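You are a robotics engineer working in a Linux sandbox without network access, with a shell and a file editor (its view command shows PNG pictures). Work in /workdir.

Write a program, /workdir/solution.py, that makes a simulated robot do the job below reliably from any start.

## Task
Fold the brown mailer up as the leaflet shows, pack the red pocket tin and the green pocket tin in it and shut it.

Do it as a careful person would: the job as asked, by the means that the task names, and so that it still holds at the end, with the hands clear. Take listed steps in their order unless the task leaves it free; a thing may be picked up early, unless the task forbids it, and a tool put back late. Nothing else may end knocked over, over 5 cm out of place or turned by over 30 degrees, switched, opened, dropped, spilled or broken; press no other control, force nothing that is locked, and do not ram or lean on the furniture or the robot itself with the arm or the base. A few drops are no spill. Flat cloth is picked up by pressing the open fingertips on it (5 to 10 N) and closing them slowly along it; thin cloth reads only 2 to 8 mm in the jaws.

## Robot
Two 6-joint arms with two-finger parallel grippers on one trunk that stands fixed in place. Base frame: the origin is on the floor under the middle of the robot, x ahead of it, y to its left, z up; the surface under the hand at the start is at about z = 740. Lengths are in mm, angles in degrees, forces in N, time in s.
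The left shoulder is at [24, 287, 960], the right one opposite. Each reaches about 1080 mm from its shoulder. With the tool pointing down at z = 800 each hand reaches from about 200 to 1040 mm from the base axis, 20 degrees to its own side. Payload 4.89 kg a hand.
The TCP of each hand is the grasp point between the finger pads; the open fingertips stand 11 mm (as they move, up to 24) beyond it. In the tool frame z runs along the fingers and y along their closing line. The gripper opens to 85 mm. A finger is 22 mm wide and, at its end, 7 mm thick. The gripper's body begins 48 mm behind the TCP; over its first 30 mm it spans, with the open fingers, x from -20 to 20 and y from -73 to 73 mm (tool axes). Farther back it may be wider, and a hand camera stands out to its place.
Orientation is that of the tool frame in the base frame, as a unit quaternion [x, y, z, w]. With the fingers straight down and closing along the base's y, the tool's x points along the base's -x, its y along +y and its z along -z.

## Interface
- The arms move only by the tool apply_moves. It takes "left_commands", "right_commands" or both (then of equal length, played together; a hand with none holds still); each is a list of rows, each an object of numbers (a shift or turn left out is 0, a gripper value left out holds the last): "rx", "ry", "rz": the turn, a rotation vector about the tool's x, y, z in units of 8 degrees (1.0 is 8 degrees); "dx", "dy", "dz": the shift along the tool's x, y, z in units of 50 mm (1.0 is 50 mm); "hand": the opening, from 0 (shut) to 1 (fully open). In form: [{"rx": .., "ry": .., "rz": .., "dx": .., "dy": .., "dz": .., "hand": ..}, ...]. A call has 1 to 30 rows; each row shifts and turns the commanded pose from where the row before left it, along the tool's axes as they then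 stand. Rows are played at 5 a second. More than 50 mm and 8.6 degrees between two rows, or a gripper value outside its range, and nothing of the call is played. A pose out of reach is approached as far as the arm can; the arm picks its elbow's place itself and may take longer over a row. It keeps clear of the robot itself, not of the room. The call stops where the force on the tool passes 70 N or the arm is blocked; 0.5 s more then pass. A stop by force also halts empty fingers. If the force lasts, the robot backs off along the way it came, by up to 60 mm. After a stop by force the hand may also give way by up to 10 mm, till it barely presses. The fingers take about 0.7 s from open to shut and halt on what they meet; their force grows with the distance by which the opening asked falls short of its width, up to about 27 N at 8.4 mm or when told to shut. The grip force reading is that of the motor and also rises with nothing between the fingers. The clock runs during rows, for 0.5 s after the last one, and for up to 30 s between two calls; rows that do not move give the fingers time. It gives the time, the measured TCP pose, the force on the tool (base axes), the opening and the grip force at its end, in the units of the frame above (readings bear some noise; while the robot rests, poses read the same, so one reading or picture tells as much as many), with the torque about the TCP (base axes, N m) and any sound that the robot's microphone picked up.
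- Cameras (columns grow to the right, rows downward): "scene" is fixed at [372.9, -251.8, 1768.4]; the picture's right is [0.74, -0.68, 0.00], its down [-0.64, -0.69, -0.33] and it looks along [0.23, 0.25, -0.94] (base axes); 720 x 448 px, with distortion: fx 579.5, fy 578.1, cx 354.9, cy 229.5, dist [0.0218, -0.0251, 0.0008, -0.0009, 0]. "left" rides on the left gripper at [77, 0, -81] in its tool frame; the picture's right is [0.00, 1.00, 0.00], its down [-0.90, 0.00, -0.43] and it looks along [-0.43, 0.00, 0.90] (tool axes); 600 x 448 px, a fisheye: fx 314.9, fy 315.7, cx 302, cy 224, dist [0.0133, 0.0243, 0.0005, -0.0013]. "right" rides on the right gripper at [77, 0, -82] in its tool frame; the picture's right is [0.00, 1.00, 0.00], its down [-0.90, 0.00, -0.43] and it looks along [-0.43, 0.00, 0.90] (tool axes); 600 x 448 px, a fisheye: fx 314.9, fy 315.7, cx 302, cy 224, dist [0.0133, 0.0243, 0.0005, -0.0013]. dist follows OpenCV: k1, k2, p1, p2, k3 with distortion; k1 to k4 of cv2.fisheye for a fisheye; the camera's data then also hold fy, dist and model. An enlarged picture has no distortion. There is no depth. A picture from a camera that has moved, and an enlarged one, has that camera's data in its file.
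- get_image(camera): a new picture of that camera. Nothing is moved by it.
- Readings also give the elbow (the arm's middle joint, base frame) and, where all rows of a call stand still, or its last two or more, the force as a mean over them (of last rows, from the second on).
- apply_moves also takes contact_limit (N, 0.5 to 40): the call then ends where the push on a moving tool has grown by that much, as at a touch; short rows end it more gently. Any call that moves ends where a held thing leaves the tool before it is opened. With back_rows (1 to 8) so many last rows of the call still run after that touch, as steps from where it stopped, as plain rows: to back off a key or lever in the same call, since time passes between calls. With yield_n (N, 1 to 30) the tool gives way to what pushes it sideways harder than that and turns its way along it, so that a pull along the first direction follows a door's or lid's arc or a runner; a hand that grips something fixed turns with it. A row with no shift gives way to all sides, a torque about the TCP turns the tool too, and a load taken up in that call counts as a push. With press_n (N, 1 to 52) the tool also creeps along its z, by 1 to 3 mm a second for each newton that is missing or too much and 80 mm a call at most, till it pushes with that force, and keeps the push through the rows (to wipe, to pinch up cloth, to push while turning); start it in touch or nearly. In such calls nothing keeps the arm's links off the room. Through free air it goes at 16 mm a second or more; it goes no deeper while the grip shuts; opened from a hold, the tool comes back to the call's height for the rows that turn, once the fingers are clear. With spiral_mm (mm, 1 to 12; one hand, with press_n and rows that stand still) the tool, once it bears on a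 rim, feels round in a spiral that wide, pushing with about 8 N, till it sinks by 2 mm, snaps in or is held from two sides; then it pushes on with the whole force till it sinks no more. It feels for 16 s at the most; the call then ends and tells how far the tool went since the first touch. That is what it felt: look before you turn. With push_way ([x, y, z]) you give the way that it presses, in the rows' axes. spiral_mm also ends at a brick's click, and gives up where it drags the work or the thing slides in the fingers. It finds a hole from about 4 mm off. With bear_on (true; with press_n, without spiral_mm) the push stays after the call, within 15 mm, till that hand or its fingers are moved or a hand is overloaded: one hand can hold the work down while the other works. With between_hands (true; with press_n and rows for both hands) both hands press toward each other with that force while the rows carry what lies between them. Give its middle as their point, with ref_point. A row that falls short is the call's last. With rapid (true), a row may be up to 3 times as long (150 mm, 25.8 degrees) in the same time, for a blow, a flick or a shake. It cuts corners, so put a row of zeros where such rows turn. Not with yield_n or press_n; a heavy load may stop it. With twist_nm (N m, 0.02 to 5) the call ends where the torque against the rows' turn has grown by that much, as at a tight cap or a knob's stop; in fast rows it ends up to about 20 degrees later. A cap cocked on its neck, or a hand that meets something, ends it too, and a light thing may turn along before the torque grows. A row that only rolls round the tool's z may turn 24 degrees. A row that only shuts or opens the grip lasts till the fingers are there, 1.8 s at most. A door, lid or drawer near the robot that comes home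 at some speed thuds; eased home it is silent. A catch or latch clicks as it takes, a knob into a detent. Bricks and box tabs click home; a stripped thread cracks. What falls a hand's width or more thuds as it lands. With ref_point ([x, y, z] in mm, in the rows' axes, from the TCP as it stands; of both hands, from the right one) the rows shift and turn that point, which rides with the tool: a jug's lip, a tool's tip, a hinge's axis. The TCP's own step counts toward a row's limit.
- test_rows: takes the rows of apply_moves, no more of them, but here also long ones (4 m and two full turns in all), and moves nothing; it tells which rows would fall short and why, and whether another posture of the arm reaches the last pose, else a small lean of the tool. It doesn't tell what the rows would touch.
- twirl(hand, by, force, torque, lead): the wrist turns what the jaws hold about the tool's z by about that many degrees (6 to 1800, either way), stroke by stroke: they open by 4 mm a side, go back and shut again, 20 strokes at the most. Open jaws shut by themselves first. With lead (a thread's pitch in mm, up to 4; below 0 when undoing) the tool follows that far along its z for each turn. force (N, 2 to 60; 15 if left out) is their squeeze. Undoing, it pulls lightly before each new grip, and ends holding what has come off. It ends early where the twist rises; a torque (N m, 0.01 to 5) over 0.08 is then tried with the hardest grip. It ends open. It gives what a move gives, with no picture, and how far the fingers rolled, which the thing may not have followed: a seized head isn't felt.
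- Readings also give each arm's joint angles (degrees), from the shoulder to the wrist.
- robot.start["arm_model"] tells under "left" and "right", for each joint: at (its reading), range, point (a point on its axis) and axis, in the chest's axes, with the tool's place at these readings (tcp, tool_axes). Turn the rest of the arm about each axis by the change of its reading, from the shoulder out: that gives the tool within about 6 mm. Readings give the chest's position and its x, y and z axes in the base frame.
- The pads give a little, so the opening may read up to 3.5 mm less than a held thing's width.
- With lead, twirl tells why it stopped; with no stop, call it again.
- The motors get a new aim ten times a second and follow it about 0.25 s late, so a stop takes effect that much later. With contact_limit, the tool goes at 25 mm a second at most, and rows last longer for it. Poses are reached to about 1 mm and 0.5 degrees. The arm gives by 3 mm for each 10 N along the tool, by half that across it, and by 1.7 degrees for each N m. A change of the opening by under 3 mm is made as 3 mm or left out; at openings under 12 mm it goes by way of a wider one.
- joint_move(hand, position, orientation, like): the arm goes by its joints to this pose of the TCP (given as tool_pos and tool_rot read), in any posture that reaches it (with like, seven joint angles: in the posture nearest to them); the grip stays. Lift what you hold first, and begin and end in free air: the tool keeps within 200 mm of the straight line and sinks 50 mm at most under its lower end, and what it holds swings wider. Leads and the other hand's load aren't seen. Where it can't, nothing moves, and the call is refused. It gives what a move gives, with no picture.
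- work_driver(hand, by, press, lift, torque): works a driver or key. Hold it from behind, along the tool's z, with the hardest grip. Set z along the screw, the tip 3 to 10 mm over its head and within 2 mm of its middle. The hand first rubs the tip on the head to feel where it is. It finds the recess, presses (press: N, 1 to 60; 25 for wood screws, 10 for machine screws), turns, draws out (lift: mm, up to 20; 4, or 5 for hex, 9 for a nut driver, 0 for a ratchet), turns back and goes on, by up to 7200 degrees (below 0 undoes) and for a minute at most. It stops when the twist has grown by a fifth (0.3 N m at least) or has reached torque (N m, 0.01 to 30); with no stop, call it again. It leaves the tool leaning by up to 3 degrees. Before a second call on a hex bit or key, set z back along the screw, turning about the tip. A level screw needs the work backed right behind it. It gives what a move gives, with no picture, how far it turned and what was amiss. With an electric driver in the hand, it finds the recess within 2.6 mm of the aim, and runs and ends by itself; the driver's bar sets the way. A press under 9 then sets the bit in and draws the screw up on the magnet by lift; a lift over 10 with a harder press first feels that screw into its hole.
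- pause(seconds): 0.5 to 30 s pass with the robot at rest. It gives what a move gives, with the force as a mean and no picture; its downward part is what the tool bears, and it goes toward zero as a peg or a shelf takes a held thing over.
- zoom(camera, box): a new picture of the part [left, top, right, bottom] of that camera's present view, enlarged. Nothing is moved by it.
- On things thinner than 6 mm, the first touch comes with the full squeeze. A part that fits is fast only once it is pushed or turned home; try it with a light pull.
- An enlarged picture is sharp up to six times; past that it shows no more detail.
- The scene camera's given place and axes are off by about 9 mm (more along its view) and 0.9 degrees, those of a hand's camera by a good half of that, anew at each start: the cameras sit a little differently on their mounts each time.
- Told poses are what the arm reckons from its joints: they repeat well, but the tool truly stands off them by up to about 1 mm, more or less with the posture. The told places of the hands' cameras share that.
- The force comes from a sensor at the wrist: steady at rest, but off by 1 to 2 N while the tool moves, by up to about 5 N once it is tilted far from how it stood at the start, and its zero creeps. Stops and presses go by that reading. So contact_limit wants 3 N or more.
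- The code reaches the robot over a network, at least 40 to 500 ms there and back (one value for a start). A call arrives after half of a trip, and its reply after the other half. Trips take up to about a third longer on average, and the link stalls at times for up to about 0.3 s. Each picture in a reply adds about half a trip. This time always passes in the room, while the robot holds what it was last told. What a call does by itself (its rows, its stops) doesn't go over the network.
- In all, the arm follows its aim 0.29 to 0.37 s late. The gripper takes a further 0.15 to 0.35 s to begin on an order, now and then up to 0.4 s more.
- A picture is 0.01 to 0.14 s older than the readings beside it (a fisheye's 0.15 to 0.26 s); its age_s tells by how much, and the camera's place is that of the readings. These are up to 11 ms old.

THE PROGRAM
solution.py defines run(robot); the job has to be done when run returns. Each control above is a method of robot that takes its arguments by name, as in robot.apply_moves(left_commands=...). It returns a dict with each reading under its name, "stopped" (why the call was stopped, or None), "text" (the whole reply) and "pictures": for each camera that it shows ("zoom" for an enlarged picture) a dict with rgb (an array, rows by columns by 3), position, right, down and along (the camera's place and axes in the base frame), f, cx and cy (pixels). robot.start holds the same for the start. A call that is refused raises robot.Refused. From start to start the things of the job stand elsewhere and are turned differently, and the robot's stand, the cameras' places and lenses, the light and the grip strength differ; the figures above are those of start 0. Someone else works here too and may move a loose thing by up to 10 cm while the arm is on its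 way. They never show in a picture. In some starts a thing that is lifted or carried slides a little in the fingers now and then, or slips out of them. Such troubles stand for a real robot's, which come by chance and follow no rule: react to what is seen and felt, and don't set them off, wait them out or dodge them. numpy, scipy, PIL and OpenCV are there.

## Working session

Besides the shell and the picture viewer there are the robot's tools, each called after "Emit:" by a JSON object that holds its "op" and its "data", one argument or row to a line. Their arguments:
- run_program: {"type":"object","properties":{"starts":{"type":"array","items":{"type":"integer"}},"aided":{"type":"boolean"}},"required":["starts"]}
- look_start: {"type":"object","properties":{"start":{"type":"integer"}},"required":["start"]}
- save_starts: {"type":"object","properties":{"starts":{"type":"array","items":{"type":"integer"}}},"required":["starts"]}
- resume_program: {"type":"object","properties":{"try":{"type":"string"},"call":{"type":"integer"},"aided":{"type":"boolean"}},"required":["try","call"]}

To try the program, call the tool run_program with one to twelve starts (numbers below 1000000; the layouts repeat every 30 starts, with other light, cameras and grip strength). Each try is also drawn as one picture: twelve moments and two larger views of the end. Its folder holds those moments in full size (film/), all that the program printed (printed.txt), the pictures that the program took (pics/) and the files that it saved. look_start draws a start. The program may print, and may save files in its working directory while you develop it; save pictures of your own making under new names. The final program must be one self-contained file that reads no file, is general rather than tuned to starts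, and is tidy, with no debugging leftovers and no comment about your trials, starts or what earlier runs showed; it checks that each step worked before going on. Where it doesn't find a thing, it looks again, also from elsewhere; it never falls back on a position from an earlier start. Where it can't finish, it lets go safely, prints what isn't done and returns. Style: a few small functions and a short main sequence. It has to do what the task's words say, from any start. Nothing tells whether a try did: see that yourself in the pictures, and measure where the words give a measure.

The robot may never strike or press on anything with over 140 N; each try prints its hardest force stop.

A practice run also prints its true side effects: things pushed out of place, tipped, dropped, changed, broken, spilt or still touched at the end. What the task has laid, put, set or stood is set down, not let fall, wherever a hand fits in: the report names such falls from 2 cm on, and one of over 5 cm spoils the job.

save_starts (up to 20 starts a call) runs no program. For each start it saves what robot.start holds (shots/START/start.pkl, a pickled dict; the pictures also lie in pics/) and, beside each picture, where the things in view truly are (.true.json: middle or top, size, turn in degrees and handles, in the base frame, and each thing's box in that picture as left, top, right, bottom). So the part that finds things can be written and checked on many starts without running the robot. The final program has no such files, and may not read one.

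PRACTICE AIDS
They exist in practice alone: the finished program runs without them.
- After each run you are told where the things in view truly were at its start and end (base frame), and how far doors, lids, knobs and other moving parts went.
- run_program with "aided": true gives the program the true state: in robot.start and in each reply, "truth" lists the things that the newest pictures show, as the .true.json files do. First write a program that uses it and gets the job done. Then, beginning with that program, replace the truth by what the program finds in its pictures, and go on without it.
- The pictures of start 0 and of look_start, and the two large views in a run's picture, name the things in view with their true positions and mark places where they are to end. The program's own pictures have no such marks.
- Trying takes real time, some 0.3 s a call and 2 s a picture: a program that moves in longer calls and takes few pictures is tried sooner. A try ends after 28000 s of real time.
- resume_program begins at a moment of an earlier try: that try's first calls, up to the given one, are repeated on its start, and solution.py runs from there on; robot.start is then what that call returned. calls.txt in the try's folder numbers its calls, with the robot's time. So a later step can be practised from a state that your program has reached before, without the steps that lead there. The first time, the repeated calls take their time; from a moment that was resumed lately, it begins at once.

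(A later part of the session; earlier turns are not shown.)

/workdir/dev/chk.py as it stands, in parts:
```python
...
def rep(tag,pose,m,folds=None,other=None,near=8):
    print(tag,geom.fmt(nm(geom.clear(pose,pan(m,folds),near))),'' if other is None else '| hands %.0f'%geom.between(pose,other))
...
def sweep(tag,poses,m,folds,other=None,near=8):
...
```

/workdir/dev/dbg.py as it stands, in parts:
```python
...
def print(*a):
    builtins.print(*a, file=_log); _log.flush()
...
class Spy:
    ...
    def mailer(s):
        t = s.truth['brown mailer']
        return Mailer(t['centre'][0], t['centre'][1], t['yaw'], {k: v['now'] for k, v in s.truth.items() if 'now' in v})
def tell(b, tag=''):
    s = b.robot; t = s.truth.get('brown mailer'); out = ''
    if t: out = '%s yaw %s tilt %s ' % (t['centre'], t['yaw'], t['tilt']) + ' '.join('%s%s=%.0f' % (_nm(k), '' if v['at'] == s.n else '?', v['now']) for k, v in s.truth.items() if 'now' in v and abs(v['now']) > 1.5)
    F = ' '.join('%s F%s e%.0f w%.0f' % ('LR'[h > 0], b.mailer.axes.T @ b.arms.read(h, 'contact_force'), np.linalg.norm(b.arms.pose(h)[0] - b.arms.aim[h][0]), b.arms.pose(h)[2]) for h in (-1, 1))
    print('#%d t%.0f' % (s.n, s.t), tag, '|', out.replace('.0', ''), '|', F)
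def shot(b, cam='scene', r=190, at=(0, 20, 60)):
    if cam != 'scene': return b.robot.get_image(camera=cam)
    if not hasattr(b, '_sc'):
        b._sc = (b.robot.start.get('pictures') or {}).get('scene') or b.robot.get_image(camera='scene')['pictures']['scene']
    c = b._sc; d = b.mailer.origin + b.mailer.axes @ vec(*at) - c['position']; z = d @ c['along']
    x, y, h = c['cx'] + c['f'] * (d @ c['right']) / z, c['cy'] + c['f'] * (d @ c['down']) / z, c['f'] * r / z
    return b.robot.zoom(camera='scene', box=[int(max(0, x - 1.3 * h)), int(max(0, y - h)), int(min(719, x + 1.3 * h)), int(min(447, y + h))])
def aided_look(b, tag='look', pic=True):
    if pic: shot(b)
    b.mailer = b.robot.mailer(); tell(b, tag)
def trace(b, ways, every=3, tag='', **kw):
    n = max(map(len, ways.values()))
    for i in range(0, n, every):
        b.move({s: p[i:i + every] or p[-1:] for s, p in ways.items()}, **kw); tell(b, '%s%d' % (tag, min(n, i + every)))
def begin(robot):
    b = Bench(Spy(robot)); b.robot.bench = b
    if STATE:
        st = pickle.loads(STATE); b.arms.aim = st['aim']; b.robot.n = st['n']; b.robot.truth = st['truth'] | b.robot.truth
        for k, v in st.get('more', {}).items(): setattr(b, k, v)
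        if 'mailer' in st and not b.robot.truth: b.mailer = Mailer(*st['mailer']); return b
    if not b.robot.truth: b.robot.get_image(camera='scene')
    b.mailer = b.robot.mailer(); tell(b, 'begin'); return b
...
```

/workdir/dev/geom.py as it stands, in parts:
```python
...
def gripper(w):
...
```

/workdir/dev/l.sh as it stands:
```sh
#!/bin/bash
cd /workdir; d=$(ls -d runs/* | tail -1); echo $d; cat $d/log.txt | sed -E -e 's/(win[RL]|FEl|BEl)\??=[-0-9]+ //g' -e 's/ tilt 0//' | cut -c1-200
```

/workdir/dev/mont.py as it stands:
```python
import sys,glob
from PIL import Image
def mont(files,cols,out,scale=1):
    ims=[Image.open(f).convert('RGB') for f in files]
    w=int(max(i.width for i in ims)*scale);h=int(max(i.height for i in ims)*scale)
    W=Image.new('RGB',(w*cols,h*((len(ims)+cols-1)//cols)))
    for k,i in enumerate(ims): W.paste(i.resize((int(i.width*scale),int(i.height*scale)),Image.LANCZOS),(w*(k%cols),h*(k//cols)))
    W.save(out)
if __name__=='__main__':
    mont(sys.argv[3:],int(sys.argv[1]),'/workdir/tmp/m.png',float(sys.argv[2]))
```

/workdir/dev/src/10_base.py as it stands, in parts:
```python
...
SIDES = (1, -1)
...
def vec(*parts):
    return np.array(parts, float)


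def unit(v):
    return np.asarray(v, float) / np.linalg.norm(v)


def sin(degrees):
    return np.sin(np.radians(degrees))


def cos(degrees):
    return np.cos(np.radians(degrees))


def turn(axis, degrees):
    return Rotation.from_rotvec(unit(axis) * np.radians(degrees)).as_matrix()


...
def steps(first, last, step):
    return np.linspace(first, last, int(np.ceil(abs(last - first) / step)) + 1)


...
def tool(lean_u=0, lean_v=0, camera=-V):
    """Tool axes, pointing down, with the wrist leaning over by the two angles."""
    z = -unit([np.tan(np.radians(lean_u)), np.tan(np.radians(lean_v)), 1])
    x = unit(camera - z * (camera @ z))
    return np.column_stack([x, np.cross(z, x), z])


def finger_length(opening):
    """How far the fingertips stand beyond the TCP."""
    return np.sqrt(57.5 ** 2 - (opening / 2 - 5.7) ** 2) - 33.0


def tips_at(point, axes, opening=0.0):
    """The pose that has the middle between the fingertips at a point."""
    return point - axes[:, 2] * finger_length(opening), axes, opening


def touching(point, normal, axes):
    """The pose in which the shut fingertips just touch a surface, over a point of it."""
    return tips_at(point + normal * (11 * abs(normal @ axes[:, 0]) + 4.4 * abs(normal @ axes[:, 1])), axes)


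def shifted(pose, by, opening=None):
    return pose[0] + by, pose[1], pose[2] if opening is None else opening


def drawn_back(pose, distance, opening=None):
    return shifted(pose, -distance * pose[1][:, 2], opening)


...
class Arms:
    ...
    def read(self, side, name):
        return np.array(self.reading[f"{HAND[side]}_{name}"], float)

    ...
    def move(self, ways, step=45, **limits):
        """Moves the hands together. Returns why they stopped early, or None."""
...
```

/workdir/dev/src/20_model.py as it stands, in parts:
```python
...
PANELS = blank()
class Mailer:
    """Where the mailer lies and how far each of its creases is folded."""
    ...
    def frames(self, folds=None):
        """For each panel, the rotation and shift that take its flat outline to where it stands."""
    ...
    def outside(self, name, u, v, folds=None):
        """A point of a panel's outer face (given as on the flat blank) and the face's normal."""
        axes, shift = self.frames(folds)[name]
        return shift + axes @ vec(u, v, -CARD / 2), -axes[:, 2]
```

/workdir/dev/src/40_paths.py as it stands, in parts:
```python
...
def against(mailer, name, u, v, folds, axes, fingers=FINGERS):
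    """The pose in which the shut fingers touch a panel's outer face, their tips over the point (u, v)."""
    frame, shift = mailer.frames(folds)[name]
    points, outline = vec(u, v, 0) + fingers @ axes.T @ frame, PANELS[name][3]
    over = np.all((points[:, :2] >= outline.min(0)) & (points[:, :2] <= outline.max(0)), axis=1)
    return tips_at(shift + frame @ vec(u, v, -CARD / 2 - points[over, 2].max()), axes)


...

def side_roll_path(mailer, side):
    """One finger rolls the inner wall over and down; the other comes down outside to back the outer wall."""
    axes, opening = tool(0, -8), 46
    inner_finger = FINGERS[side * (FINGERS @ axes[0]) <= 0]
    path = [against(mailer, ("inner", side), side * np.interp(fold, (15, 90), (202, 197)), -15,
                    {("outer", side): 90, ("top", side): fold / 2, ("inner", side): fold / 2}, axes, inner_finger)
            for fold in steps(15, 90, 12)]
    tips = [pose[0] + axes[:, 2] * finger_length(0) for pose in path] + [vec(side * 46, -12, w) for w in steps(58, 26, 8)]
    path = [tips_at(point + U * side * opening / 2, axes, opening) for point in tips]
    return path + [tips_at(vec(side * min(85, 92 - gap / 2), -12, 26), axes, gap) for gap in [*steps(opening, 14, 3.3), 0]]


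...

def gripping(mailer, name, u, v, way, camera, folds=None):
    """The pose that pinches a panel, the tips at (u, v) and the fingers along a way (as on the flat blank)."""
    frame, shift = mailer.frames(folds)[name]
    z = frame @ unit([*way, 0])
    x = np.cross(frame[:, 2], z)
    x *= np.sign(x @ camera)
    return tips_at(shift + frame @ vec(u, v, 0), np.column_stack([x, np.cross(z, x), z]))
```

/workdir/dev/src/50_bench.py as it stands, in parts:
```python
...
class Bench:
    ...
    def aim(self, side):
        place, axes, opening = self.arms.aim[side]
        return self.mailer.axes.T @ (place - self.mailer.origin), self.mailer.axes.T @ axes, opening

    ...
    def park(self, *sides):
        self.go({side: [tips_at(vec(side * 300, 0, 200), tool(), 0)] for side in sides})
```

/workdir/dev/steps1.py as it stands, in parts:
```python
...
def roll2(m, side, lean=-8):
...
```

Emit:
{"op": "resume_program", "data": {
  "try": "026_start9",
  "call": 56,
  "aided": true
}}

```text
start 9: the program ran to its end; ended at 211 s after 17 calls; force stops 0; side effects: sample mailer left front ear is still touched; sample mailer left back ear is still touched; sample mailer right inner is still touched; picture: runs/028_start9/film.png
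truly, at the start (base frame, mm): brown mailer middle [554.0, -14.0, 741.0], turned -87.0 degrees; red pocket tin middle [617.0, 267.0, 749.0], turned 150.0 degrees; brown mailer inside top [558.0, -14.0, 743.0], turned -87.0 degrees; green pocket tin middle [742.0, -205.0, 749.0], turned -35.0 degrees; brown mailer right inner wall middle [562.0, -203.0, 741.0], turned to -0.0 degrees (shut 90.0, open 0.0); brown mailer right wall top middle [561.0, -169.0, 741.0], turned to -0.0 degrees (shut 90.0, open 0.0); brown mailer right outer wall middle [559.0, -134.0, 741.0], turned to -0.0 degrees (shut 90.0, open 0.0); brown mailer right front ear middle [477.0, -125.0, 741.0], turned to -0.0 degrees (shut 90.0, open 0.0); brown mailer left inner wall middle [546.0, 174.0, 741.0], turned to -0.0 degrees (shut 90.0, open 0.0); brown mailer left wall top middle [547.0, 140.0, 741.0], turned to -0.0 degrees (shut 90.0, open 0.0); brown mailer left back ear middle [631.0, 97.0, 741.0], turned to 0.0 degrees (shut 90.0, open 0.0); brown mailer right back ear middle [640.0, -118.0, 741.0], turned to 0.0 degrees (shut 90.0, open 0.0); brown mailer left lid wing middle [714.0, 93.0, 741.0], turned to 0.0 degrees (shut 90.0, open 0.0); brown mailer left outer wall middle [549.0, 106.0, 741.0], turned to -0.0 degrees (shut 90.0, open 0.0); brown mailer front wall middle [472.0, -18.0, 741.0], turned to -0.0 degrees (shut 90.0, open 0.0); brown mailer right lid wing middle [723.0, -107.0, 741.0], turned to 0.0 degrees (shut 90.0, open 0.0)
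truly, at the end (base frame, mm): brown mailer middle [613.0, -12.0, 741.0], turned -87.0 degrees; red pocket tin middle [617.0, 267.0, 749.0], turned 150.0 degrees; brown mailer inside top [617.0, -12.0, 743.0], turned -87.0 degrees; green pocket tin middle [742.0, -205.0, 749.0], turned -35.0 degrees; brown mailer right wall top middle [617.0, -98.0, 806.0], turned to 63.1 degrees (shut 90.0, open 0.0); brown mailer left front ear middle [581.0, 72.0, 771.0], turned to 89.8 degrees (shut 90.0, open 0.0); brown mailer right inner wall middle [617.0, -83.0, 779.0], turned to 95.2 degrees (shut 90.0, open 0.0); brown mailer right outer wall middle [618.0, -101.0, 773.0], turned to 88.9 degrees (shut 90.0, open 0.0); brown mailer right front ear middle [589.0, -98.0, 771.0], turned to 89.4 degrees (shut 90.0, open 0.0); brown mailer left back ear middle [639.0, 74.0, 772.0], turned to 89.8 degrees (shut 90.0, open 0.0); brown mailer left outer wall middle [608.0, 108.0, 742.0], turned to 0.7 degrees (shut 90.0, open 0.0); brown mailer right back ear middle [647.0, -96.0, 772.0], turned to 89.4 degrees (shut 90.0, open 0.0); brown mailer left wall top middle [606.0, 143.0, 742.0], turned to -0.0 degrees (shut 90.0, open 0.0); brown mailer right lid wing middle [669.0, -109.0, 854.0], turned to 6.7 degrees (shut 90.0, open 0.0); brown mailer front wall middle [563.0, -14.0, 773.0], turned to 91.4 degrees (shut 90.0, open 0.0); brown mailer back wall middle [666.0, -9.0, 773.0], turned to 88.6 degrees (shut 90.0, open 0.0)
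truly, parts that move: brown mailer right inner wall turns from 90 (shut) to 0 (open) degrees: -0 at the start, -0 to 110.9 on the way, 95.2 at the end; brown mailer right wall top turns from 90 (shut) to 0 (open) degrees: -0 at the start, -0 to 70.5 on the way, 63.1 at the end; brown mailer right outer wall turns from 90 (shut) to 0 (open) degrees: -0 at the start, -0.2 to 90.1 on the way, 88.9 at the end; brown mailer right front ear turns from 90 (shut) to 0 (open) degrees: -0 at the start, -0 to 89.9 on the way, 89.4 at the end; brown mailer left inner wall turns from 90 (shut) to 0 (open) degrees: -0 at the start, -0 to 0.3 on the way, 0.3 at the end; brown mailer left wall top turns from 90 (shut) to 0 (open) degrees: -0 at the start, -0.3 to -0 on the way, -0 at the end; brown mailer left back ear turns from 90 (shut) to 0 (open) degrees: 0 at the start, 0 to 90 on the way, 89.8 at the end; brown mailer right back ear turns from 90 (shut) to 0 (open) degrees: 0 at the start, 0 to 89.6 on the way, 89.4 at the end
```

```bash
cd /workdir; dev/l.sh
```

```text
runs/028_start9
#56 t178 begin | [611, -13, 742] yaw -88 BEr?=74 FEr?=77 front?=79 back?=74 | L F[ 1.   1.4 -0.9] e1 w3 R F[0.4 0.2 0. ] e0 w0
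#58 t184 under | [611, -11, 756] yaw -88 tilt 9 BEr?=74 FEr?=77 outL=9 front=79 back=74 | L F[0.7 0.5 2.1] e2 w3 R F[0.7 0.9 0. ] e1 w0
#59 t186 down | [612, -12, 742] yaw -88 tilt 1 innR=4 topR=5 BEr?=74 FEr=77 outR=10 front=79 back=74 | L F[-0.7  1.2  8.3] e5 w3 R F[ 1.1  1.1 -0.5] e1 w0
#60 t189 raised | [612, -12, 742] yaw -87 innR=7 topR=8 BEr?=74 FEr=89 outR=89 front=79 back=75 | L F[ 1.7 -0.1  8.5] e5 w3 R F[ 1.5 -0.2  0.3] e1 w0
#61 t191 upright | [612, -12, 742] yaw -87 innR=6 topR=7 BEr?=74 FEr?=89 outR=90 front=93 back=89 | L F[ 1.7 -6.  22.4] e12 w3 R F[ 1.3  0.5 -0.1] e2 w0
#62 t192 eased | [613, -12, 742] yaw -87 innR=6 topR=7 BEr?=74 FEr?=89 outR=90 front=93 back=89 | L F[ 0.7 -3.5 11.2] e7 w3 R F[1.3 0.  0.3] e2 w0
#63 t195 roll | [613, -12, 741] yaw -87 innR=13 topR=70 BEr=90 FEr=90 outR=90 front=93 back?=89 | L F[ 0.9 -1.9 12.1] e7 w3 R F[0.2 0.7 1.9] e2 w46
#64 t198 roll3 | [613, -12, 741] yaw -87 innR=55 topR=67 BEr=90 FEr=90 outR=90 front=91 back=88 | L F[ 0.6 -1.4 12. ] e7 w3 R F[ 0.3 -0.8  1.6] e1 w46
#65 t200 roll6 | [613, -12, 741] yaw -87 innR=66 topR=69 BEr=90 FEr=90 outR=90 front=91 back=88 | L F[ 0.6 -0.3 12.2] e7 w3 R F[0.3 0.4 1.9] e2 w46
#66 t201 roll9 | [613, -12, 741] yaw -87 innR=75 topR=69 BEr=90 FEr=90 outR=90 front=91 back=88 | L F[ 0.  -1.8 12.2] e7 w3 R F[-1.6  0.7  0. ] e1 w36
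#67 t203 roll12 | [613, -12, 741] yaw -87 innR=85 topR=70 BEr=90 FEr=90 outR=90 front=91 back=88 | L F[ 0.6 -1.6 12.4] e7 w3 R F[-1.7  0.6 -0.8] e2 w26
#68 t205 roll15 | [613, -12, 742] yaw -87 innR=98 topR=70 BEr=90 FEr=90 outR=90 front=91 back=88 | L F[ 0.6 -0.8 12.6] e7 w3 R F[-2.2  0.6 -0.9] e1 w17
#69 t206 roll17 | [613, -12, 742] yaw -87 innR=111 topR=69 BEr=90 FEr=90 outR=90 front=91 back=88 | L F[ 1.1 -0.6 11.8] e7 w3 R F[ 0.1  0.2 -0.1] e2 w9
#72 t210 open | [613, -12, 741] yaw -87 innR=95 topR=63 BEr=89 FEr=89 outR=89 front=91 back=88 | L F[ 1.5 -0.3 11.8] e7 w3 R F[-0.7  0.   0.6] e2 w35
```

```bash
cd /workdir; cat dev/steps1.py - <<'E' | dev/b.sh 28 60
def run(robot):
    b = begin(robot); side = 1; m = b.mailer
    g = shifted(b.aim(-side), 4 * W)
    b.move({-side: [shifted(g, -16 * W)]}, step=6); tell(b, 'upright')
    b.move({-side: [shifted(g, -11 * W)]}); b.mailer = m = b.robot.mailer(); tell(b, 'eased')
    P = roll2(m, side)
    trace(b, {side: P[:8]}, 2, 'roll'); trace(b, {side: P[8:]}, 3, 'roll'); shot(b)
    b.move({side: [shifted(P[-1], 0, 35)]}); tell(b, 'open'); shot(b)
E
```

```text
(no output)
```

Emit:
{"op": "resume_program", "data": {
  "try": "028_start9",
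  "call": 60,
  "aided": true
}}

```text
start 9: the program ran to its end; ended at 213 s after 16 calls; force stops 0; side effects: sample mailer left front ear is still touched; sample mailer left back ear is still touched; picture: runs/029_start9/film.png
truly, at the start (base frame, mm): brown mailer middle [554.0, -14.0, 741.0], turned -87.0 degrees; red pocket tin middle [617.0, 267.0, 749.0], turned 150.0 degrees; brown mailer inside top [558.0, -14.0, 743.0], turned -87.0 degrees; green pocket tin middle [742.0, -205.0, 749.0], turned -35.0 degrees; brown mailer right inner wall middle [562.0, -203.0, 741.0], turned to -0.0 degrees (shut 90.0, open 0.0); brown mailer right wall top middle [561.0, -169.0, 741.0], turned to -0.0 degrees (shut 90.0, open 0.0); brown mailer right outer wall middle [559.0, -134.0, 741.0], turned to -0.0 degrees (shut 90.0, open 0.0); brown mailer right front ear middle [477.0, -125.0, 741.0], turned to -0.0 degrees (shut 90.0, open 0.0); brown mailer left inner wall middle [546.0, 174.0, 741.0], turned to -0.0 degrees (shut 90.0, open 0.0); brown mailer left wall top middle [547.0, 140.0, 741.0], turned to -0.0 degrees (shut 90.0, open 0.0); brown mailer left back ear middle [631.0, 97.0, 741.0], turned to 0.0 degrees (shut 90.0, open 0.0); brown mailer right back ear middle [640.0, -118.0, 741.0], turned to 0.0 degrees (shut 90.0, open 0.0); brown mailer left lid wing middle [714.0, 93.0, 741.0], turned to 0.0 degrees (shut 90.0, open 0.0); brown mailer left outer wall middle [549.0, 106.0, 741.0], turned to -0.0 degrees (shut 90.0, open 0.0); brown mailer front wall middle [472.0, -18.0, 741.0], turned to -0.0 degrees (shut 90.0, open 0.0); brown mailer right lid wing middle [723.0, -107.0, 741.0], turned to 0.0 degrees (shut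 90.0, open 0.0)
truly, at the end (base frame, mm): brown mailer middle [612.0, -11.0, 742.0], turned -87.0 degrees; red pocket tin middle [617.0, 267.0, 749.0], turned 150.0 degrees; brown mailer inside top [616.0, -11.0, 743.0], turned -87.0 degrees; green pocket tin middle [742.0, -205.0, 749.0], turned -35.0 degrees; brown mailer right wall top middle [616.0, -96.0, 806.0], turned to 72.8 degrees (shut 90.0, open 0.0); brown mailer right inner wall middle [616.0, -93.0, 776.0], turned to 106.3 degrees (shut 90.0, open 0.0); brown mailer left front ear middle [578.0, 72.0, 773.0], turned to 89.5 degrees (shut 90.0, open 0.0); brown mailer right outer wall middle [616.0, -100.0, 773.0], turned to 89.8 degrees (shut 90.0, open 0.0); brown mailer right front ear middle [586.0, -98.0, 773.0], turned to 89.5 degrees (shut 90.0, open 0.0); brown mailer left back ear middle [641.0, 75.0, 774.0], turned to 89.3 degrees (shut 90.0, open 0.0); brown mailer left outer wall middle [607.0, 109.0, 742.0], turned to 0.8 degrees (shut 90.0, open 0.0); brown mailer right back ear middle [649.0, -95.0, 774.0], turned to 89.4 degrees (shut 90.0, open 0.0); brown mailer left wall top middle [605.0, 143.0, 742.0], turned to -0.0 degrees (shut 90.0, open 0.0); brown mailer front wall middle [559.0, -14.0, 773.0], turned to 86.6 degrees (shut 90.0, open 0.0); brown mailer right lid wing middle [680.0, -108.0, 854.0], turned to 6.7 degrees (shut 90.0, open 0.0); brown mailer back wall middle [668.0, -9.0, 773.0], turned to 82.5 degrees (shut 90.0, open 0.0)
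truly, parts that move: brown mailer right inner wall turns from 90 (shut) to 0 (open) degrees: -0 at the start, -0 to 110.6 on the way, 106.3 at the end; brown mailer right wall top turns from 90 (shut) to 0 (open) degrees: -0 at the start, -0 to 88.5 on the way, 72.8 at the end; brown mailer right outer wall turns from 90 (shut) to 0 (open) degrees: -0 at the start, -0.2 to 90.4 on the way, 89.8 at the end; brown mailer right front ear turns from 90 (shut) to 0 (open) degrees: -0 at the start, -0 to 90 on the way, 89.5 at the end; brown mailer left inner wall turns from 90 (shut) to 0 (open) degrees: -0 at the start, -0 to 0.3 on the way, 0.3 at the end; brown mailer left wall top turns from 90 (shut) to 0 (open) degrees: -0 at the start, -0.3 to -0 on the way, -0 at the end; brown mailer left back ear turns from 90 (shut) to 0 (open) degrees: 0 at the start, 0 to 89.7 on the way, 89.3 at the end; brown mailer right back ear turns from 90 (shut) to 0 (open) degrees: 0 at the start, 0 to 90.1 on the way, 89.4 at the end
```

```bash
cd /workdir; dev/l.sh
```

```text
runs/029_start9
#60 t189 begin | [612, -12, 742] yaw -87 innR?=7 topR?=8 BEr?=74 FEr?=89 outR?=89 front?=79 back?=75 | L F[ 1.7 -0.1  8.5] e5 w3 R F[ 1.5 -0.2  0.3] e1 w0
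#61 t191 upright | [612, -12, 742] yaw -87 innR=6 topR=7 BEr?=74 FEr=90 outR=90 front=86 back=82 | L F[ 1.5 -3.6 17.6] e10 w3 R F[1.3 0.5 0.1] e2 w0
#62 t192 eased | [612, -12, 742] yaw -87 innR=6 topR=7 BEr?=74 FEr=90 outR=90 front=86 back=82 | L F[ 2.3 -0.5  8.3] e5 w3 R F[1.4 0.  0.3] e2 w0
#63 t194 roll2 | [612, -12, 742] yaw -87 innR=11 topR=13 BEr?=74 FEr=90 outR=90 front=86 back=82 | L F[ 1.4 -0.5  9.2] e5 w3 R F[2.  0.1 0.5] e2 w46
#64 t195 roll4 | [612, -12, 742] yaw -87 innR=14 topR=30 BEr=90 FEr=90 outR=90 front=86 back=82 | L F[ 1.7 -0.1  8.4] e5 w3 R F[ 2.6 -0.5  1.2] e1 w46
#65 t197 roll6 | [612, -12, 742] yaw -87 innR=14 topR=50 BEr=90 FEr=90 outR=90 front=86 back=82 | L F[ 2.6 -0.2  9.1] e5 w3 R F[ 1.7 -0.5  1. ] e2 w46
#66 t198 roll8 | [612, -11, 741] yaw -87 innR=13 topR=71 BEr=89 FEr=89 outR=90 front=86 back?=82 | L F[2.4 0.2 9.2] e5 w3 R F[0.5 0.2 1.6] e3 w46
#67 t200 roll3 | [612, -11, 741] yaw -87 innR=31 topR=88 BEr=89 FEr=89 outR=88 front=86 back=82 | L F[ 2.4 -0.4  9. ] e5 w3 R F[0.4 0.1 2. ] e2 w46
#68 t202 roll6 | [612, -11, 741] yaw -87 innR=46 topR=88 BEr=89 FEr=89 outR=88 front=87 back=82 | L F[ 1.8 -0.1  8.8] e5 w3 R F[0.4 0.5 1.7] e2 w46
#69 t204 roll9 | [612, -11, 742] yaw -88 innR=55 topR=88 BEr=90 FEr=89 outR=89 front=87 back=82 | L F[ 1.4 -0.3  9. ] e5 w3 R F[-0.1  0.3  0. ] e2 w36
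  #70 STOP stopped in row 3 (right hand): the held thing left the tool; the commanded pose is now the measured one
  #70 {'stopped in row 3 (right hand)': 'the held thing left the tool; the commanded pose is now the measured one'}
#70 t206 roll12 | [612, -11, 742] yaw -87 innR=66 topR=87 BEr=89 FEr=89 outR=89 front=87 back=82 | L F[2.2 0.1 1.4] e0 w3 R F[ 0.3 -0.6  1.3] e0 w27
#71 t208 roll15 | [612, -12, 742] yaw -87 innR=80 topR=86 BEr=89 FEr=89 outR=89 front=87 back=82 | L F[ 3.9 -0.3 -0.7] e1 w3 R F[-2.4  1.  -0.1] e1 w19
#72 t209 roll17 | [612, -12, 742] yaw -87 innR=111 topR=70 BEr=90 FEr=90 outR=90 front=87 back=82 | L F[ 1.6 -1.2  0.3] e0 w3 R F[-0.9  1.8  1.7] e1 w9
#75 t212 open | [612, -11, 742] yaw -87 innR=107 topR=72 BEr=89 FEr=90 outR=90 front=87 back=82 | L F[ 0.5  0.6 -0.2] e0 w3 R F[ 0.5  0.4 -0.3] e0 w35
```

```bash
cd /workdir
cat dev/steps1.py - <<'E' | dev/b.sh 29 75
def run(robot):
    b = begin(robot); side = 1; m = b.mailer
    wk = b.aim(1); h = tips_at(vec(85.5, -5, 67), tool(0, -8, -U))
    h = tips_at(vec(85, -5, 67), tool(0, -8))
    b.move({1: [drawn_back(wk, 60), drawn_back(h, 20), h]}); tell(b, 'over')
    for d in (3, 6, 9, 12, 15):
        b.move({1: [shifted(h, -d * W)]}); tell(b, 'press%d' % d)
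    print(b.arms.reading['text'][:1200])
    b.move({1: [drawn_back(h, 40)]}); tell(b, 'off')
    g = b.aim(-1); b.move({-1: [shifted(g, 0, 40), drawn_back(g, 80, 40)]}); tell(b, 'free')
    b.park(1, -1); aided_look(b)
E
```

```text
(no output)
```

Emit:
{"op": "resume_program", "data": {
  "try": "029_start9",
  "call": 75,
  "aided": true
}}

```text
start 9: the program ran to its end; ended at 230 s after 11 calls; force stops 0; side effects: none; picture: runs/030_start9/film.png
truly, at the start (base frame, mm): brown mailer middle [554.0, -14.0, 741.0], turned -87.0 degrees; red pocket tin middle [617.0, 267.0, 749.0], turned 150.0 degrees; brown mailer inside top [558.0, -14.0, 743.0], turned -87.0 degrees; green pocket tin middle [742.0, -205.0, 749.0], turned -35.0 degrees; brown mailer right inner wall middle [562.0, -203.0, 741.0], turned to -0.0 degrees (shut 90.0, open 0.0); brown mailer right wall top middle [561.0, -169.0, 741.0], turned to -0.0 degrees (shut 90.0, open 0.0); brown mailer right outer wall middle [559.0, -134.0, 741.0], turned to -0.0 degrees (shut 90.0, open 0.0); brown mailer right front ear middle [477.0, -125.0, 741.0], turned to -0.0 degrees (shut 90.0, open 0.0); brown mailer left inner wall middle [546.0, 174.0, 741.0], turned to -0.0 degrees (shut 90.0, open 0.0); brown mailer left wall top middle [547.0, 140.0, 741.0], turned to -0.0 degrees (shut 90.0, open 0.0); brown mailer left back ear middle [631.0, 97.0, 741.0], turned to 0.0 degrees (shut 90.0, open 0.0); brown mailer right back ear middle [640.0, -118.0, 741.0], turned to 0.0 degrees (shut 90.0, open 0.0); brown mailer left lid wing middle [714.0, 93.0, 741.0], turned to 0.0 degrees (shut 90.0, open 0.0); brown mailer left outer wall middle [549.0, 106.0, 741.0],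 turned to -0.0 degrees (shut 90.0, open 0.0); brown mailer front wall middle [472.0, -18.0, 741.0], turned to -0.0 degrees (shut 90.0, open 0.0); brown mailer right lid wing middle [723.0, -107.0, 741.0], turned to 0.0 degrees (shut 90.0, open 0.0)
truly, at the end (base frame, mm): brown mailer middle [612.0, -11.0, 741.0], turned -87.0 degrees; red pocket tin middle [617.0, 267.0, 749.0], turned 150.0 degrees; brown mailer inside top [616.0, -11.0, 743.0], turned -87.0 degrees; green pocket tin middle [742.0, -205.0, 749.0], turned -35.0 degrees; brown mailer right lid wing middle [669.0, -109.0, 854.0], turned to 6.7 degrees (shut 90.0, open 0.0); brown mailer left lid wing middle [663.0, 91.0, 854.0], turned to 0.9 degrees (shut 90.0, open 0.0); brown mailer left inner wall middle [604.0, 177.0, 743.0], turned to 0.3 degrees (shut 90.0, open 0.0); brown mailer left wall top middle [605.0, 144.0, 742.0], turned to -0.0 degrees (shut 90.0, open 0.0); brown mailer right wall top middle [616.0, -96.0, 805.0], turned to 85.6 degrees (shut 90.0, open 0.0); brown mailer right outer wall middle [616.0, -100.0, 773.0], turned to 89.6 degrees (shut 90.0, open 0.0); brown mailer left front ear middle [578.0, 77.0, 772.0], turned to 78.3 degrees (shut 90.0, open 0.0); brown mailer left outer wall middle [607.0, 109.0, 742.0], turned to 0.7 degrees (shut 90.0, open 0.0); brown mailer left back ear middle [639.0, 80.0, 772.0], turned to 78.2 degrees (shut 90.0, open 0.0); brown mailer right back ear middle [646.0, -95.0, 772.0], turned to 89.4 degrees (shut 90.0, open 0.0); brown mailer right inner wall middle [616.0, -93.0, 774.0], turned to 93.8 degrees (shut 90.0, open 0.0); brown mailer right front ear middle [586.0, -98.0, 772.0], turned to 89.4 degrees (shut 90.0, open 0.0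)
truly, parts that move: brown mailer right inner wall turns from 90 (shut) to 0 (open) degrees: -0 at the start, -0 to 110.6 on the way, 93.8 at the end; brown mailer right wall top turns from 90 (shut) to 0 (open) degrees: -0 at the start, -0 to 88.5 on the way, 85.6 at the end; brown mailer right outer wall turns from 90 (shut) to 0 (open) degrees: -0 at the start, -0 to 90.4 on the way, 89.6 at the end; brown mailer right front ear turns from 90 (shut) to 0 (open) degrees: -0 at the start, -0 to 90 on the way, 89.4 at the end; brown mailer left inner wall turns from 90 (shut) to 0 (open) degrees: -0 at the start, -0 to 0.3 on the way, 0.3 at the end; brown mailer left wall top turns from 90 (shut) to 0 (open) degrees: -0 at the start, -0 to -0 on the way, -0 at the end; brown mailer left back ear turns from 90 (shut) to 0 (open) degrees: 0 at the start, 0 to 89.7 on the way, 78.2 at the end; brown mailer right back ear turns from 90 (shut) to 0 (open) degrees: 0 at the start, 0 to 90.7 on the way, 89.4 at the end
```

```bash
cd /workdir; dev/l.sh | cut -c1-180; python3 dev/mont.py 1 1 $(ls runs/030_start9/pics/*.png | tail -1)
```

```text
runs/030_start9
#75 t212 begin | [612, -11, 742] yaw -87 innR?=107 topR?=72 BEr?=89 FEr?=90 outR?=90 front?=87 back?=82 | L F[ 0.5  0.6 -0.2] e1 w3 R F[ 0.5  0.4 -0.3] e0 w35
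#76 t214 over | [612, -11, 742] yaw -87 innR=104 topR=76 BEr=89 FEr=89 outR=90 front=87 back=82 | L F[ 0.4  0.3 -0.7] e1 w3 R F[ 0.4 -0.7  2.6] e0 w0
  #77 {'heard': 'click'}
#77 t216 press3 | [612, -11, 741] yaw -87 innR=99 topR=80 BEr=89 FEr=89 outR=90 front=87 back=82 | L F[ 0.7  0.8 -0.7] e1 w3 R F[ 0.2 -0.6  5.6] e2 w0
#78 t217 press6 | [612, -11, 741] yaw -87 innR=98 topR=82 BEr=89 FEr=89 outR=90 front=87 back=82 | L F[ 0.7  1.  -0.8] e1 w3 R F[ 0.8 -1.7 11. ] e5 w0
#79 t218 press9 | [612, -11, 742] yaw -87 innR=96 topR=84 BEr=90 FEr=90 outR=90 front=87 back=82 | L F[ 1.1  1.1 -0.9] e0 w3 R F[ 1.4 -3.2 17.2] e8 w0
#80 t219 press12 | [612, -11, 742] yaw -87 innR=94 topR=86 BEr=90 FEr=89 outR=90 front=87 back=82 | L F[ 1.2  1.5 -1. ] e0 w3 R F[ 0.7 -4.1 24.3] e10 w0
#81 t221 press15 | [612, -11, 742] yaw -87 innR=93 topR=86 BEr=91 FEr=90 outR=90 front=87 back=83 | L F[ 0.9  1.7 -1.1] e0 w3 R F[ 2.  -5.8 30.9] e13 w0
time_s: 220.8
left_tool_pos: [601.2, 73.9, 775.6]
left_tool_rot: [-0.024, 0.968, 0.006, 0.249]
left_contact_force: [1.7, -0.8, -1.1]
left_moment: [0.11, 0.05, 0.08]
left_grip_width: 3.2
left_grip_force: 37.4
left_joint angles: [25.6, 38.6, 0.0, 114.0, 178.4, 103.3, 25.4]
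left_elbow: [296.0, 298.8, 1291.9]
right_tool_pos: [608.6, -95.3, 830.6]
right_tool_rot: [-0.025, 0.997, 0.004, 0.069]
right_contact_force: [-5.7, -2.3, 30.9]
right_moment: [-0.02, 0.38, 0.01]
right_grip_width: 0.0
right_grip_force: 32.2
right_joint angles: [19.2, 29.9, 0.0, 104.0, 141.4, 92.0, 16.3]
right_elbow: [258.0, -343.9, 1329.0]
right joints allow a turn about the tool's z of: [160.0, -190.0]
chest position: [-0.5, 0.1, 960.0]
chest axes: [[1.0, 0.0, 0.0007], [0.0, 1.0, -0.0001], [-0.0007, 0.0001, 1.0]]
#82 t222 off | [612, -11, 742] yaw -87 innR=94 topR=86 BEr=89 FEr=89 outR=90 front=87 back=83 | L F[ 0.7  0.8 -0.8] e1 w3 R F[ 0.3  0.3 -0.5] e1 w0
#83 t225 free | [612, -11, 741] yaw -87 innR=94 topR=86 BEr=89 FEr=89 outR=90 front=88 back?=83 | L F[ 1.   1.  -1.1] e0 w40 R F[ 0.5  0.4 -0.5] e1 w0
#86 t228 look | [612, -11, 741] yaw -87 innR=94 topR=86 BEr=89 FEr=89 outR=90 front?=88 back?=83 | L F[0.5 0.2 0.4] e1 w0 R F[ 0.4 -0.3  0.2] e1 w0
```

View /workdir/tmp/m.png

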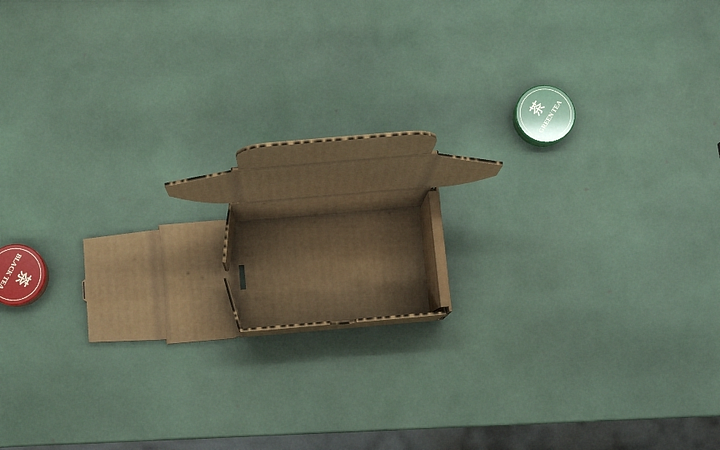

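```bash
cd /workdir
python3 - <<'E'
s=open('/workdir/dev/src/40_paths.py').read()
i=s.index('def side_roll_path'); j=s.index('def gripping')
s=s[:i]+s[j:]
s+='''

def fold_over_path(mailer, name, u, v, axes, depth, gap, folds=None):
    """One finger swings a flap over its crease at (u, v); the other comes down behind and the jaws close to a gap."""
    parent, _, way, _ = PANELS[name]
    frame, shift = mailer.frames(folds)[parent]
    crease, out, inward, reach, opening = shift + frame @ vec(u, v, 0), frame @ way, frame[:, 2], 41, 47
    pad = [(reach * cos(fold), reach * sin(fold) - 13 * cos(fold), opening) for fold in steps(-6, 90, 12)]
    pad += [(-down, reach, opening) for down in steps(0, depth, 9)[1:]]
    pad += [(-depth, width - 2.5, width) for width in steps(reach + 2, max(gap, 13), 5)]
    path = [tips_at(crease + out * along + inward * (across - width / 2), axes, width) for along, across, width in pad]
    return path + [shifted(path[-1], -inward * (path[-1][2] - max(gap, 6)) / 3, gap)]


def wall_top_pose(side, v, lean, depth):
    """The shut fingertips on the top of a side wall."""
    return shifted(touching(vec(side * 85, v, 64.4), W, tool(side * lean, -8)), -depth * W)


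def tin_pose(middle, heading, opening):
    """Takes a tin by its rim; the hand leans toward the heading, to keep clear of the open lid."""
    axes = tool(0, 0, heading)
    return tips_at(middle - 2 * W, turn(axes[:, 1], -12) @ axes, opening)


def lid_path(mailer, first, last):
    return [against(mailer, "lid", 10, 196, {"lid": fold}, tool(np.interp(fold, (0, 60), (55, 25)), np.interp(fold, (0, 60), (25, 0)), U))
            for fold in steps(first, last, 8)]


def roof_pose(mailer, lid, tuck):
    """The open fingertips astride the tuck crease: one on the lid, one on the flap."""
    folds = {"lid": lid, "tuck": tuck}
    on_lid, on_tuck = mailer.outside("lid", 0, 184, folds)[0], mailer.outside("tuck", 0, 250, folds)[0]
    across = unit(on_tuck - on_lid)
    return tips_at((on_lid + on_tuck) / 2, np.column_stack([U, across, np.cross(U, across)]), np.linalg.norm(on_tuck - on_lid))
'''
open('/workdir/dev/src/40_paths.py','w').write(s)
E
cat > tmp/c1.py <<'E'
exec(open('/workdir/dev/chk.py').read())
F={'front':89,'back':89,'lid':1}
for s in SIDES: F.update({('front ear',s):90,('back ear',s):90,('outer',s):90,('top',s):86,('inner',s):94})
m=Mailer(0,0,0,F)
def ang(P,H,out,inw):
    r=[]
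    for p in P:
        t=p[0]+p[1][:,2]*finger_length(p[2])+inw*p[2]/2-H
        a=np.degrees(np.arctan2(t@inw+13*max(0,t@out)/41,t@out)); r.append(max(0,a)-2)
    return r
hold=wall_top_pose(-1,-10,55,0)
P=fold_over_path(m,'tuck',0,214,tool(15,0,U),28,38); A=ang(P,vec(0,51.5,163),W,-V); print(np.array(A))
sweep('tuck',P,m,[{'tuck':a} for a in A],hold)
m.folds['tuck']=65
P=fold_over_path(m,('wing',1),77,174,tool(70,0,W),30,0); A=ang(P,vec(77,51.5,123),U,-V); print(np.array(A))
sweep('wing',P,m,[{('wing',1):a} for a in A],hold)
m.folds.update({('wing',1):93,('wing',-1):93})
P=lid_path(m,-5,80); sweep('lid',P,m,[{'lid':a} for a in steps(-5,80,8)],hold)
K=[(40,65),(43,80),(46,95),(50,112),(56,113),(62,110)]
P=[roof_pose(m,*k) for k in K]; sweep('roof',P,m,[{'lid':a,'tuck':t} for a,t in K],hold)
for p in P: print(p[0],p[1][:,2],p[2])
m.folds.update({('wing',1):5,('wing',-1):5,'tuck':0})
for s in SIDES:
  for h in(20,30,40):
    for v in(-4,4):
      p=tin_pose(vec(s*32,v,10.4),vec(s*sin(h),-cos(h),0),62); rep(str((s,h,v)),p,m)
      c=vec(-s*32,v,0); G=np.vstack(list(geom.gripper(62).values()))@p[1].T+p[0]; G=G[G[:,2]<21]; print('   tin gap',np.hypot(*(G[:,:2]-c[:2]).T).min()-27, p[1][:,2])
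E
python3 tmp/c1.py
```

```text
[ -2.    2.3  14.5  26.8  39.1  51.5  63.9  76.3  88.7  98.7 108.  116.3 123.5 123.9 127.6 127.6]
tuck n=16 pad/tuck:-1.4@12 fol/tuck:-1.4@5 Hpad/topL:-0.1@0 pad/lid:1.1@13 fol/lid:1.1@13 Hpad/outerL:1.4@0 Hpad/innerL:3.8@0 Hfol/outerL:5.1@0 Hfol/topL:5.3@0 link/lid:6.3@13 link/tuck:7.1@13 | hands 92
[ -2.    2.5  14.5  26.7  38.8  51.1  63.4  75.7  88.   98.6 108.6 117.4 124.9 125.3 129.1 133.6 138.9 145.1 152.4 160.6 176.9]
wing n=21 fol/wingR:-1.4@2 pad/wingR:-1.4@7 fol/lid:-1.1@20 pad/lid:-0.9@20 Hpad/topL:-0.1@0 Hpad/outerL:1.4@0 link/lid:2.1@20 link/wingR:2.6@20 Hpad/innerL:3.8@0 Hfol/outerL:5.1@0 Hfol/topL:5.3@0 | hands 137
lid n=12 Hpad/topL:-0.1@0 fol/lid:-0.0@3 pad/lid:-0.0@10 Hpad/outerL:1.4@0 link/tuck:1.4@0 link/lid:2.6@0 Hpad/wingL:3.6@11 Hpad/innerL:3.8@0 Hfol/wingL:4.6@10 Hfol/outerL:5.1@0 Hpad/lid:5.2@11 Hfol/topL:5.3@0 fol/tuck:5.7@0 Hfol/lid:5.8@10 | hands 84
roof n=6 Hpad/topL:-0.1@0 pad/lid:-0.0@5 pad/tuck:-0.0@5 Hpad/outerL:1.4@0 fol/lid:2.8@4 Hpad/innerL:3.8@0 fol/tuck:4.1@4 Hpad/wingL:4.8@5 Hfol/outerL:5.1@0 Hfol/wingL:5.3@5 Hfol/topL:5.3@0 | hands 74
[  0.  -12.6 144.4] [ 0.  -0.3 -1. ] 57.259099371351105
[  0.  -17.8 137.9] [ 0.  -0.1 -1. ] 52.500588907752004
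[  0.  -21.9 131.3] [ 0.   0.1 -1. ] 46.862586637785846
[  0.  -26.  123.2] [ 0.   0.4 -0.9] 39.54215209610829
[  0.  -31.8 114.5] [ 0.   0.5 -0.9] 39.08429000768538
[  0.  -37.  105.8] [ 0.   0.5 -0.8] 40.44938078264769
(1, 20, -4) link/outerR:-1.4 link/innerR:-1.3 link/topR:-1.3 fol/innerR:-1.3 fol/topR:-1.2 fol/outerR:-1.2 link/front earR:-0.8 link/front:1.6 fol/back earR:2.2 link/back earR:2.6 fol/front earR:3.3 padP/base:4.7 padN/base:4.7 padN/innerR:6.0 padP/table:7.5 padN/table:7.5 
   tin gap -3.6456337518683632 [-0.1  0.2 -1. ]
(1, 20, 4) fol/back earR:-1.4 link/outerR:-1.4 link/innerR:-1.3 link/topR:-1.3 fol/innerR:-1.3 fol/topR:-1.2 fol/outerR:-1.2 link/back earR:-0.1 link/front earR:0.0 padP/base:4.7 padN/base:4.7 padN/innerR:6.0 padP/table:7.5 padN/table:7.5 
   tin gap -3.6456337518683632 [-0.1  0.2 -1. ]
(1, 30, -4) link/innerR:-1.4 fol/outerR:-1.4 link/outerR:-1.4 fol/topR:-1.3 fol/innerR:-1.3 link/front:-1.3 link/topR:-1.2 link/back earR:-1.0 fol/back earR:-0.9 link/front earR:0.6 fol/front:1.3 padP/base:4.7 padN/base:4.7 padN/innerR:5.8 padP/table:7.5 padN/table:7.5 
   tin gap 1.0401215639299153 [-0.1  0.2 -1. ]
(1, 30, 4) link/innerR:-1.4 fol/outerR:-1.4 link/outerR:-1.4 fol/topR:-1.3 fol/innerR:-1.3 fol/back earR:-1.2 link/topR:-1.2 link/back earR:-1.2 link/front:1.6 padP/base:4.7 padN/base:4.7 link/front earR:5.6 padN/innerR:5.8 padP/table:7.5 padN/table:7.5 
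   tin gap 1.0401215639299153 [-0.1  0.2 -1. ]
(1, 40, -4) link/front:-1.4 fol/front:-1.4 link/innerR:-1.4 link/topR:-1.4 link/outerR:-1.3 fol/back earR:-1.3 fol/innerR:-1.3 link/back earR:-1.2 fol/topR:-1.2 fol/outerR:-1.2 padP/base:4.7 padN/base:4.7 link/front earR:5.8 padN/innerR:7.0 padP/table:7.5 padN/table:7.5 
   tin gap 6.003091396977368 [-0.1  0.2 -1. ]
(1, 40, 4) link/innerR:-1.4 link/topR:-1.4 link/back earR:-1.4 link/outerR:-1.3 fol/back earR:-1.3 fol/innerR:-1.3 fol/topR:-1.2 fol/outerR:-1.2 link/front:-0.6 fol/front:2.2 link/back:4.5 padP/base:4.7 padN/base:4.7 link/wingR:5.2 link/lid:5.3 padN/innerR:7.0 padP/table:7.5 padN/table:7.5 
   tin gap 6.003091396977368 [-0.1  0.2 -1. ]
(-1, 20, -4) link/outerL:-1.4 link/innerL:-1.3 link/topL:-1.3 fol/innerL:-1.3 fol/topL:-1.2 fol/outerL:-1.2 link/front earL:-0.8 link/front:1.6 fol/back earL:2.2 link/back earL:2.6 fol/front earL:3.3 padP/base:4.7 padN/base:4.7 padP/innerL:6.0 padP/table:7.5 padN/table:7.5 
   tin gap -3.6456337518683632 [ 0.1  0.2 -1. ]
(-1, 20, 4) fol/back earL:-1.4 link/outerL:-1.4 link/innerL:-1.3 link/topL:-1.3 fol/innerL:-1.3 fol/topL:-1.2 fol/outerL:-1.2 link/back earL:-0.1 link/front earL:0.0 padP/base:4.7 padN/base:4.7 padP/innerL:6.0 padP/table:7.5 padN/table:7.5 
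   tin gap -3.6456337518683632 [ 0.1  0.2 -1. ]
(-1, 30, -4) link/innerL:-1.4 fol/outerL:-1.4 link/outerL:-1.4 fol/topL:-1.3 fol/innerL:-1.3 link/front:-1.3 link/topL:-1.2 link/back earL:-1.0 fol/back earL:-0.9 link/front earL:0.6 fol/front:1.3 padP/base:4.7 padN/base:4.7 padP/innerL:5.8 padP/table:7.5 padN/table:7.5 
   tin gap 1.0401215639299153 [ 0.1  0.2 -1. ]
(-1, 30, 4) link/innerL:-1.4 fol/outerL:-1.4 link/outerL:-1.4 fol/topL:-1.3 fol/innerL:-1.3 fol/back earL:-1.2 link/topL:-1.2 link/back earL:-1.2 link/front:1.6 padP/base:4.7 padN/base:4.7 link/front earL:5.6 padP/innerL:5.8 padP/table:7.5 padN/table:7.5 
   tin gap 1.0401215639299153 [ 0.1  0.2 -1. ]
(-1, 40, -4) link/front:-1.4 fol/front:-1.4 link/innerL:-1.4 link/topL:-1.4 link/outerL:-1.3 fol/back earL:-1.3 fol/innerL:-1.3 link/back earL:-1.2 fol/topL:-1.2 fol/outerL:-1.2 padP/base:4.7 padN/base:4.7 link/front earL:5.8 padP/innerL:7.0 padP/table:7.5 padN/table:7.5 
   tin gap 6.003091396977368 [ 0.1  0.2 -1. ]
(-1, 40, 4) link/innerL:-1.4 link/topL:-1.4 link/back earL:-1.4 link/outerL:-1.3 fol/back earL:-1.3 fol/innerL:-1.3 fol/topL:-1.2 fol/outerL:-1.2 link/front:-0.6 fol/front:2.2 link/back:4.5 padP/base:4.7 padN/base:4.7 link/wingL:5.2 link/lid:5.3 padP/innerL:7.0 padP/table:7.5 padN/table:7.5 
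   tin gap 6.003091396977368 [ 0.1  0.2 -1. ]
```

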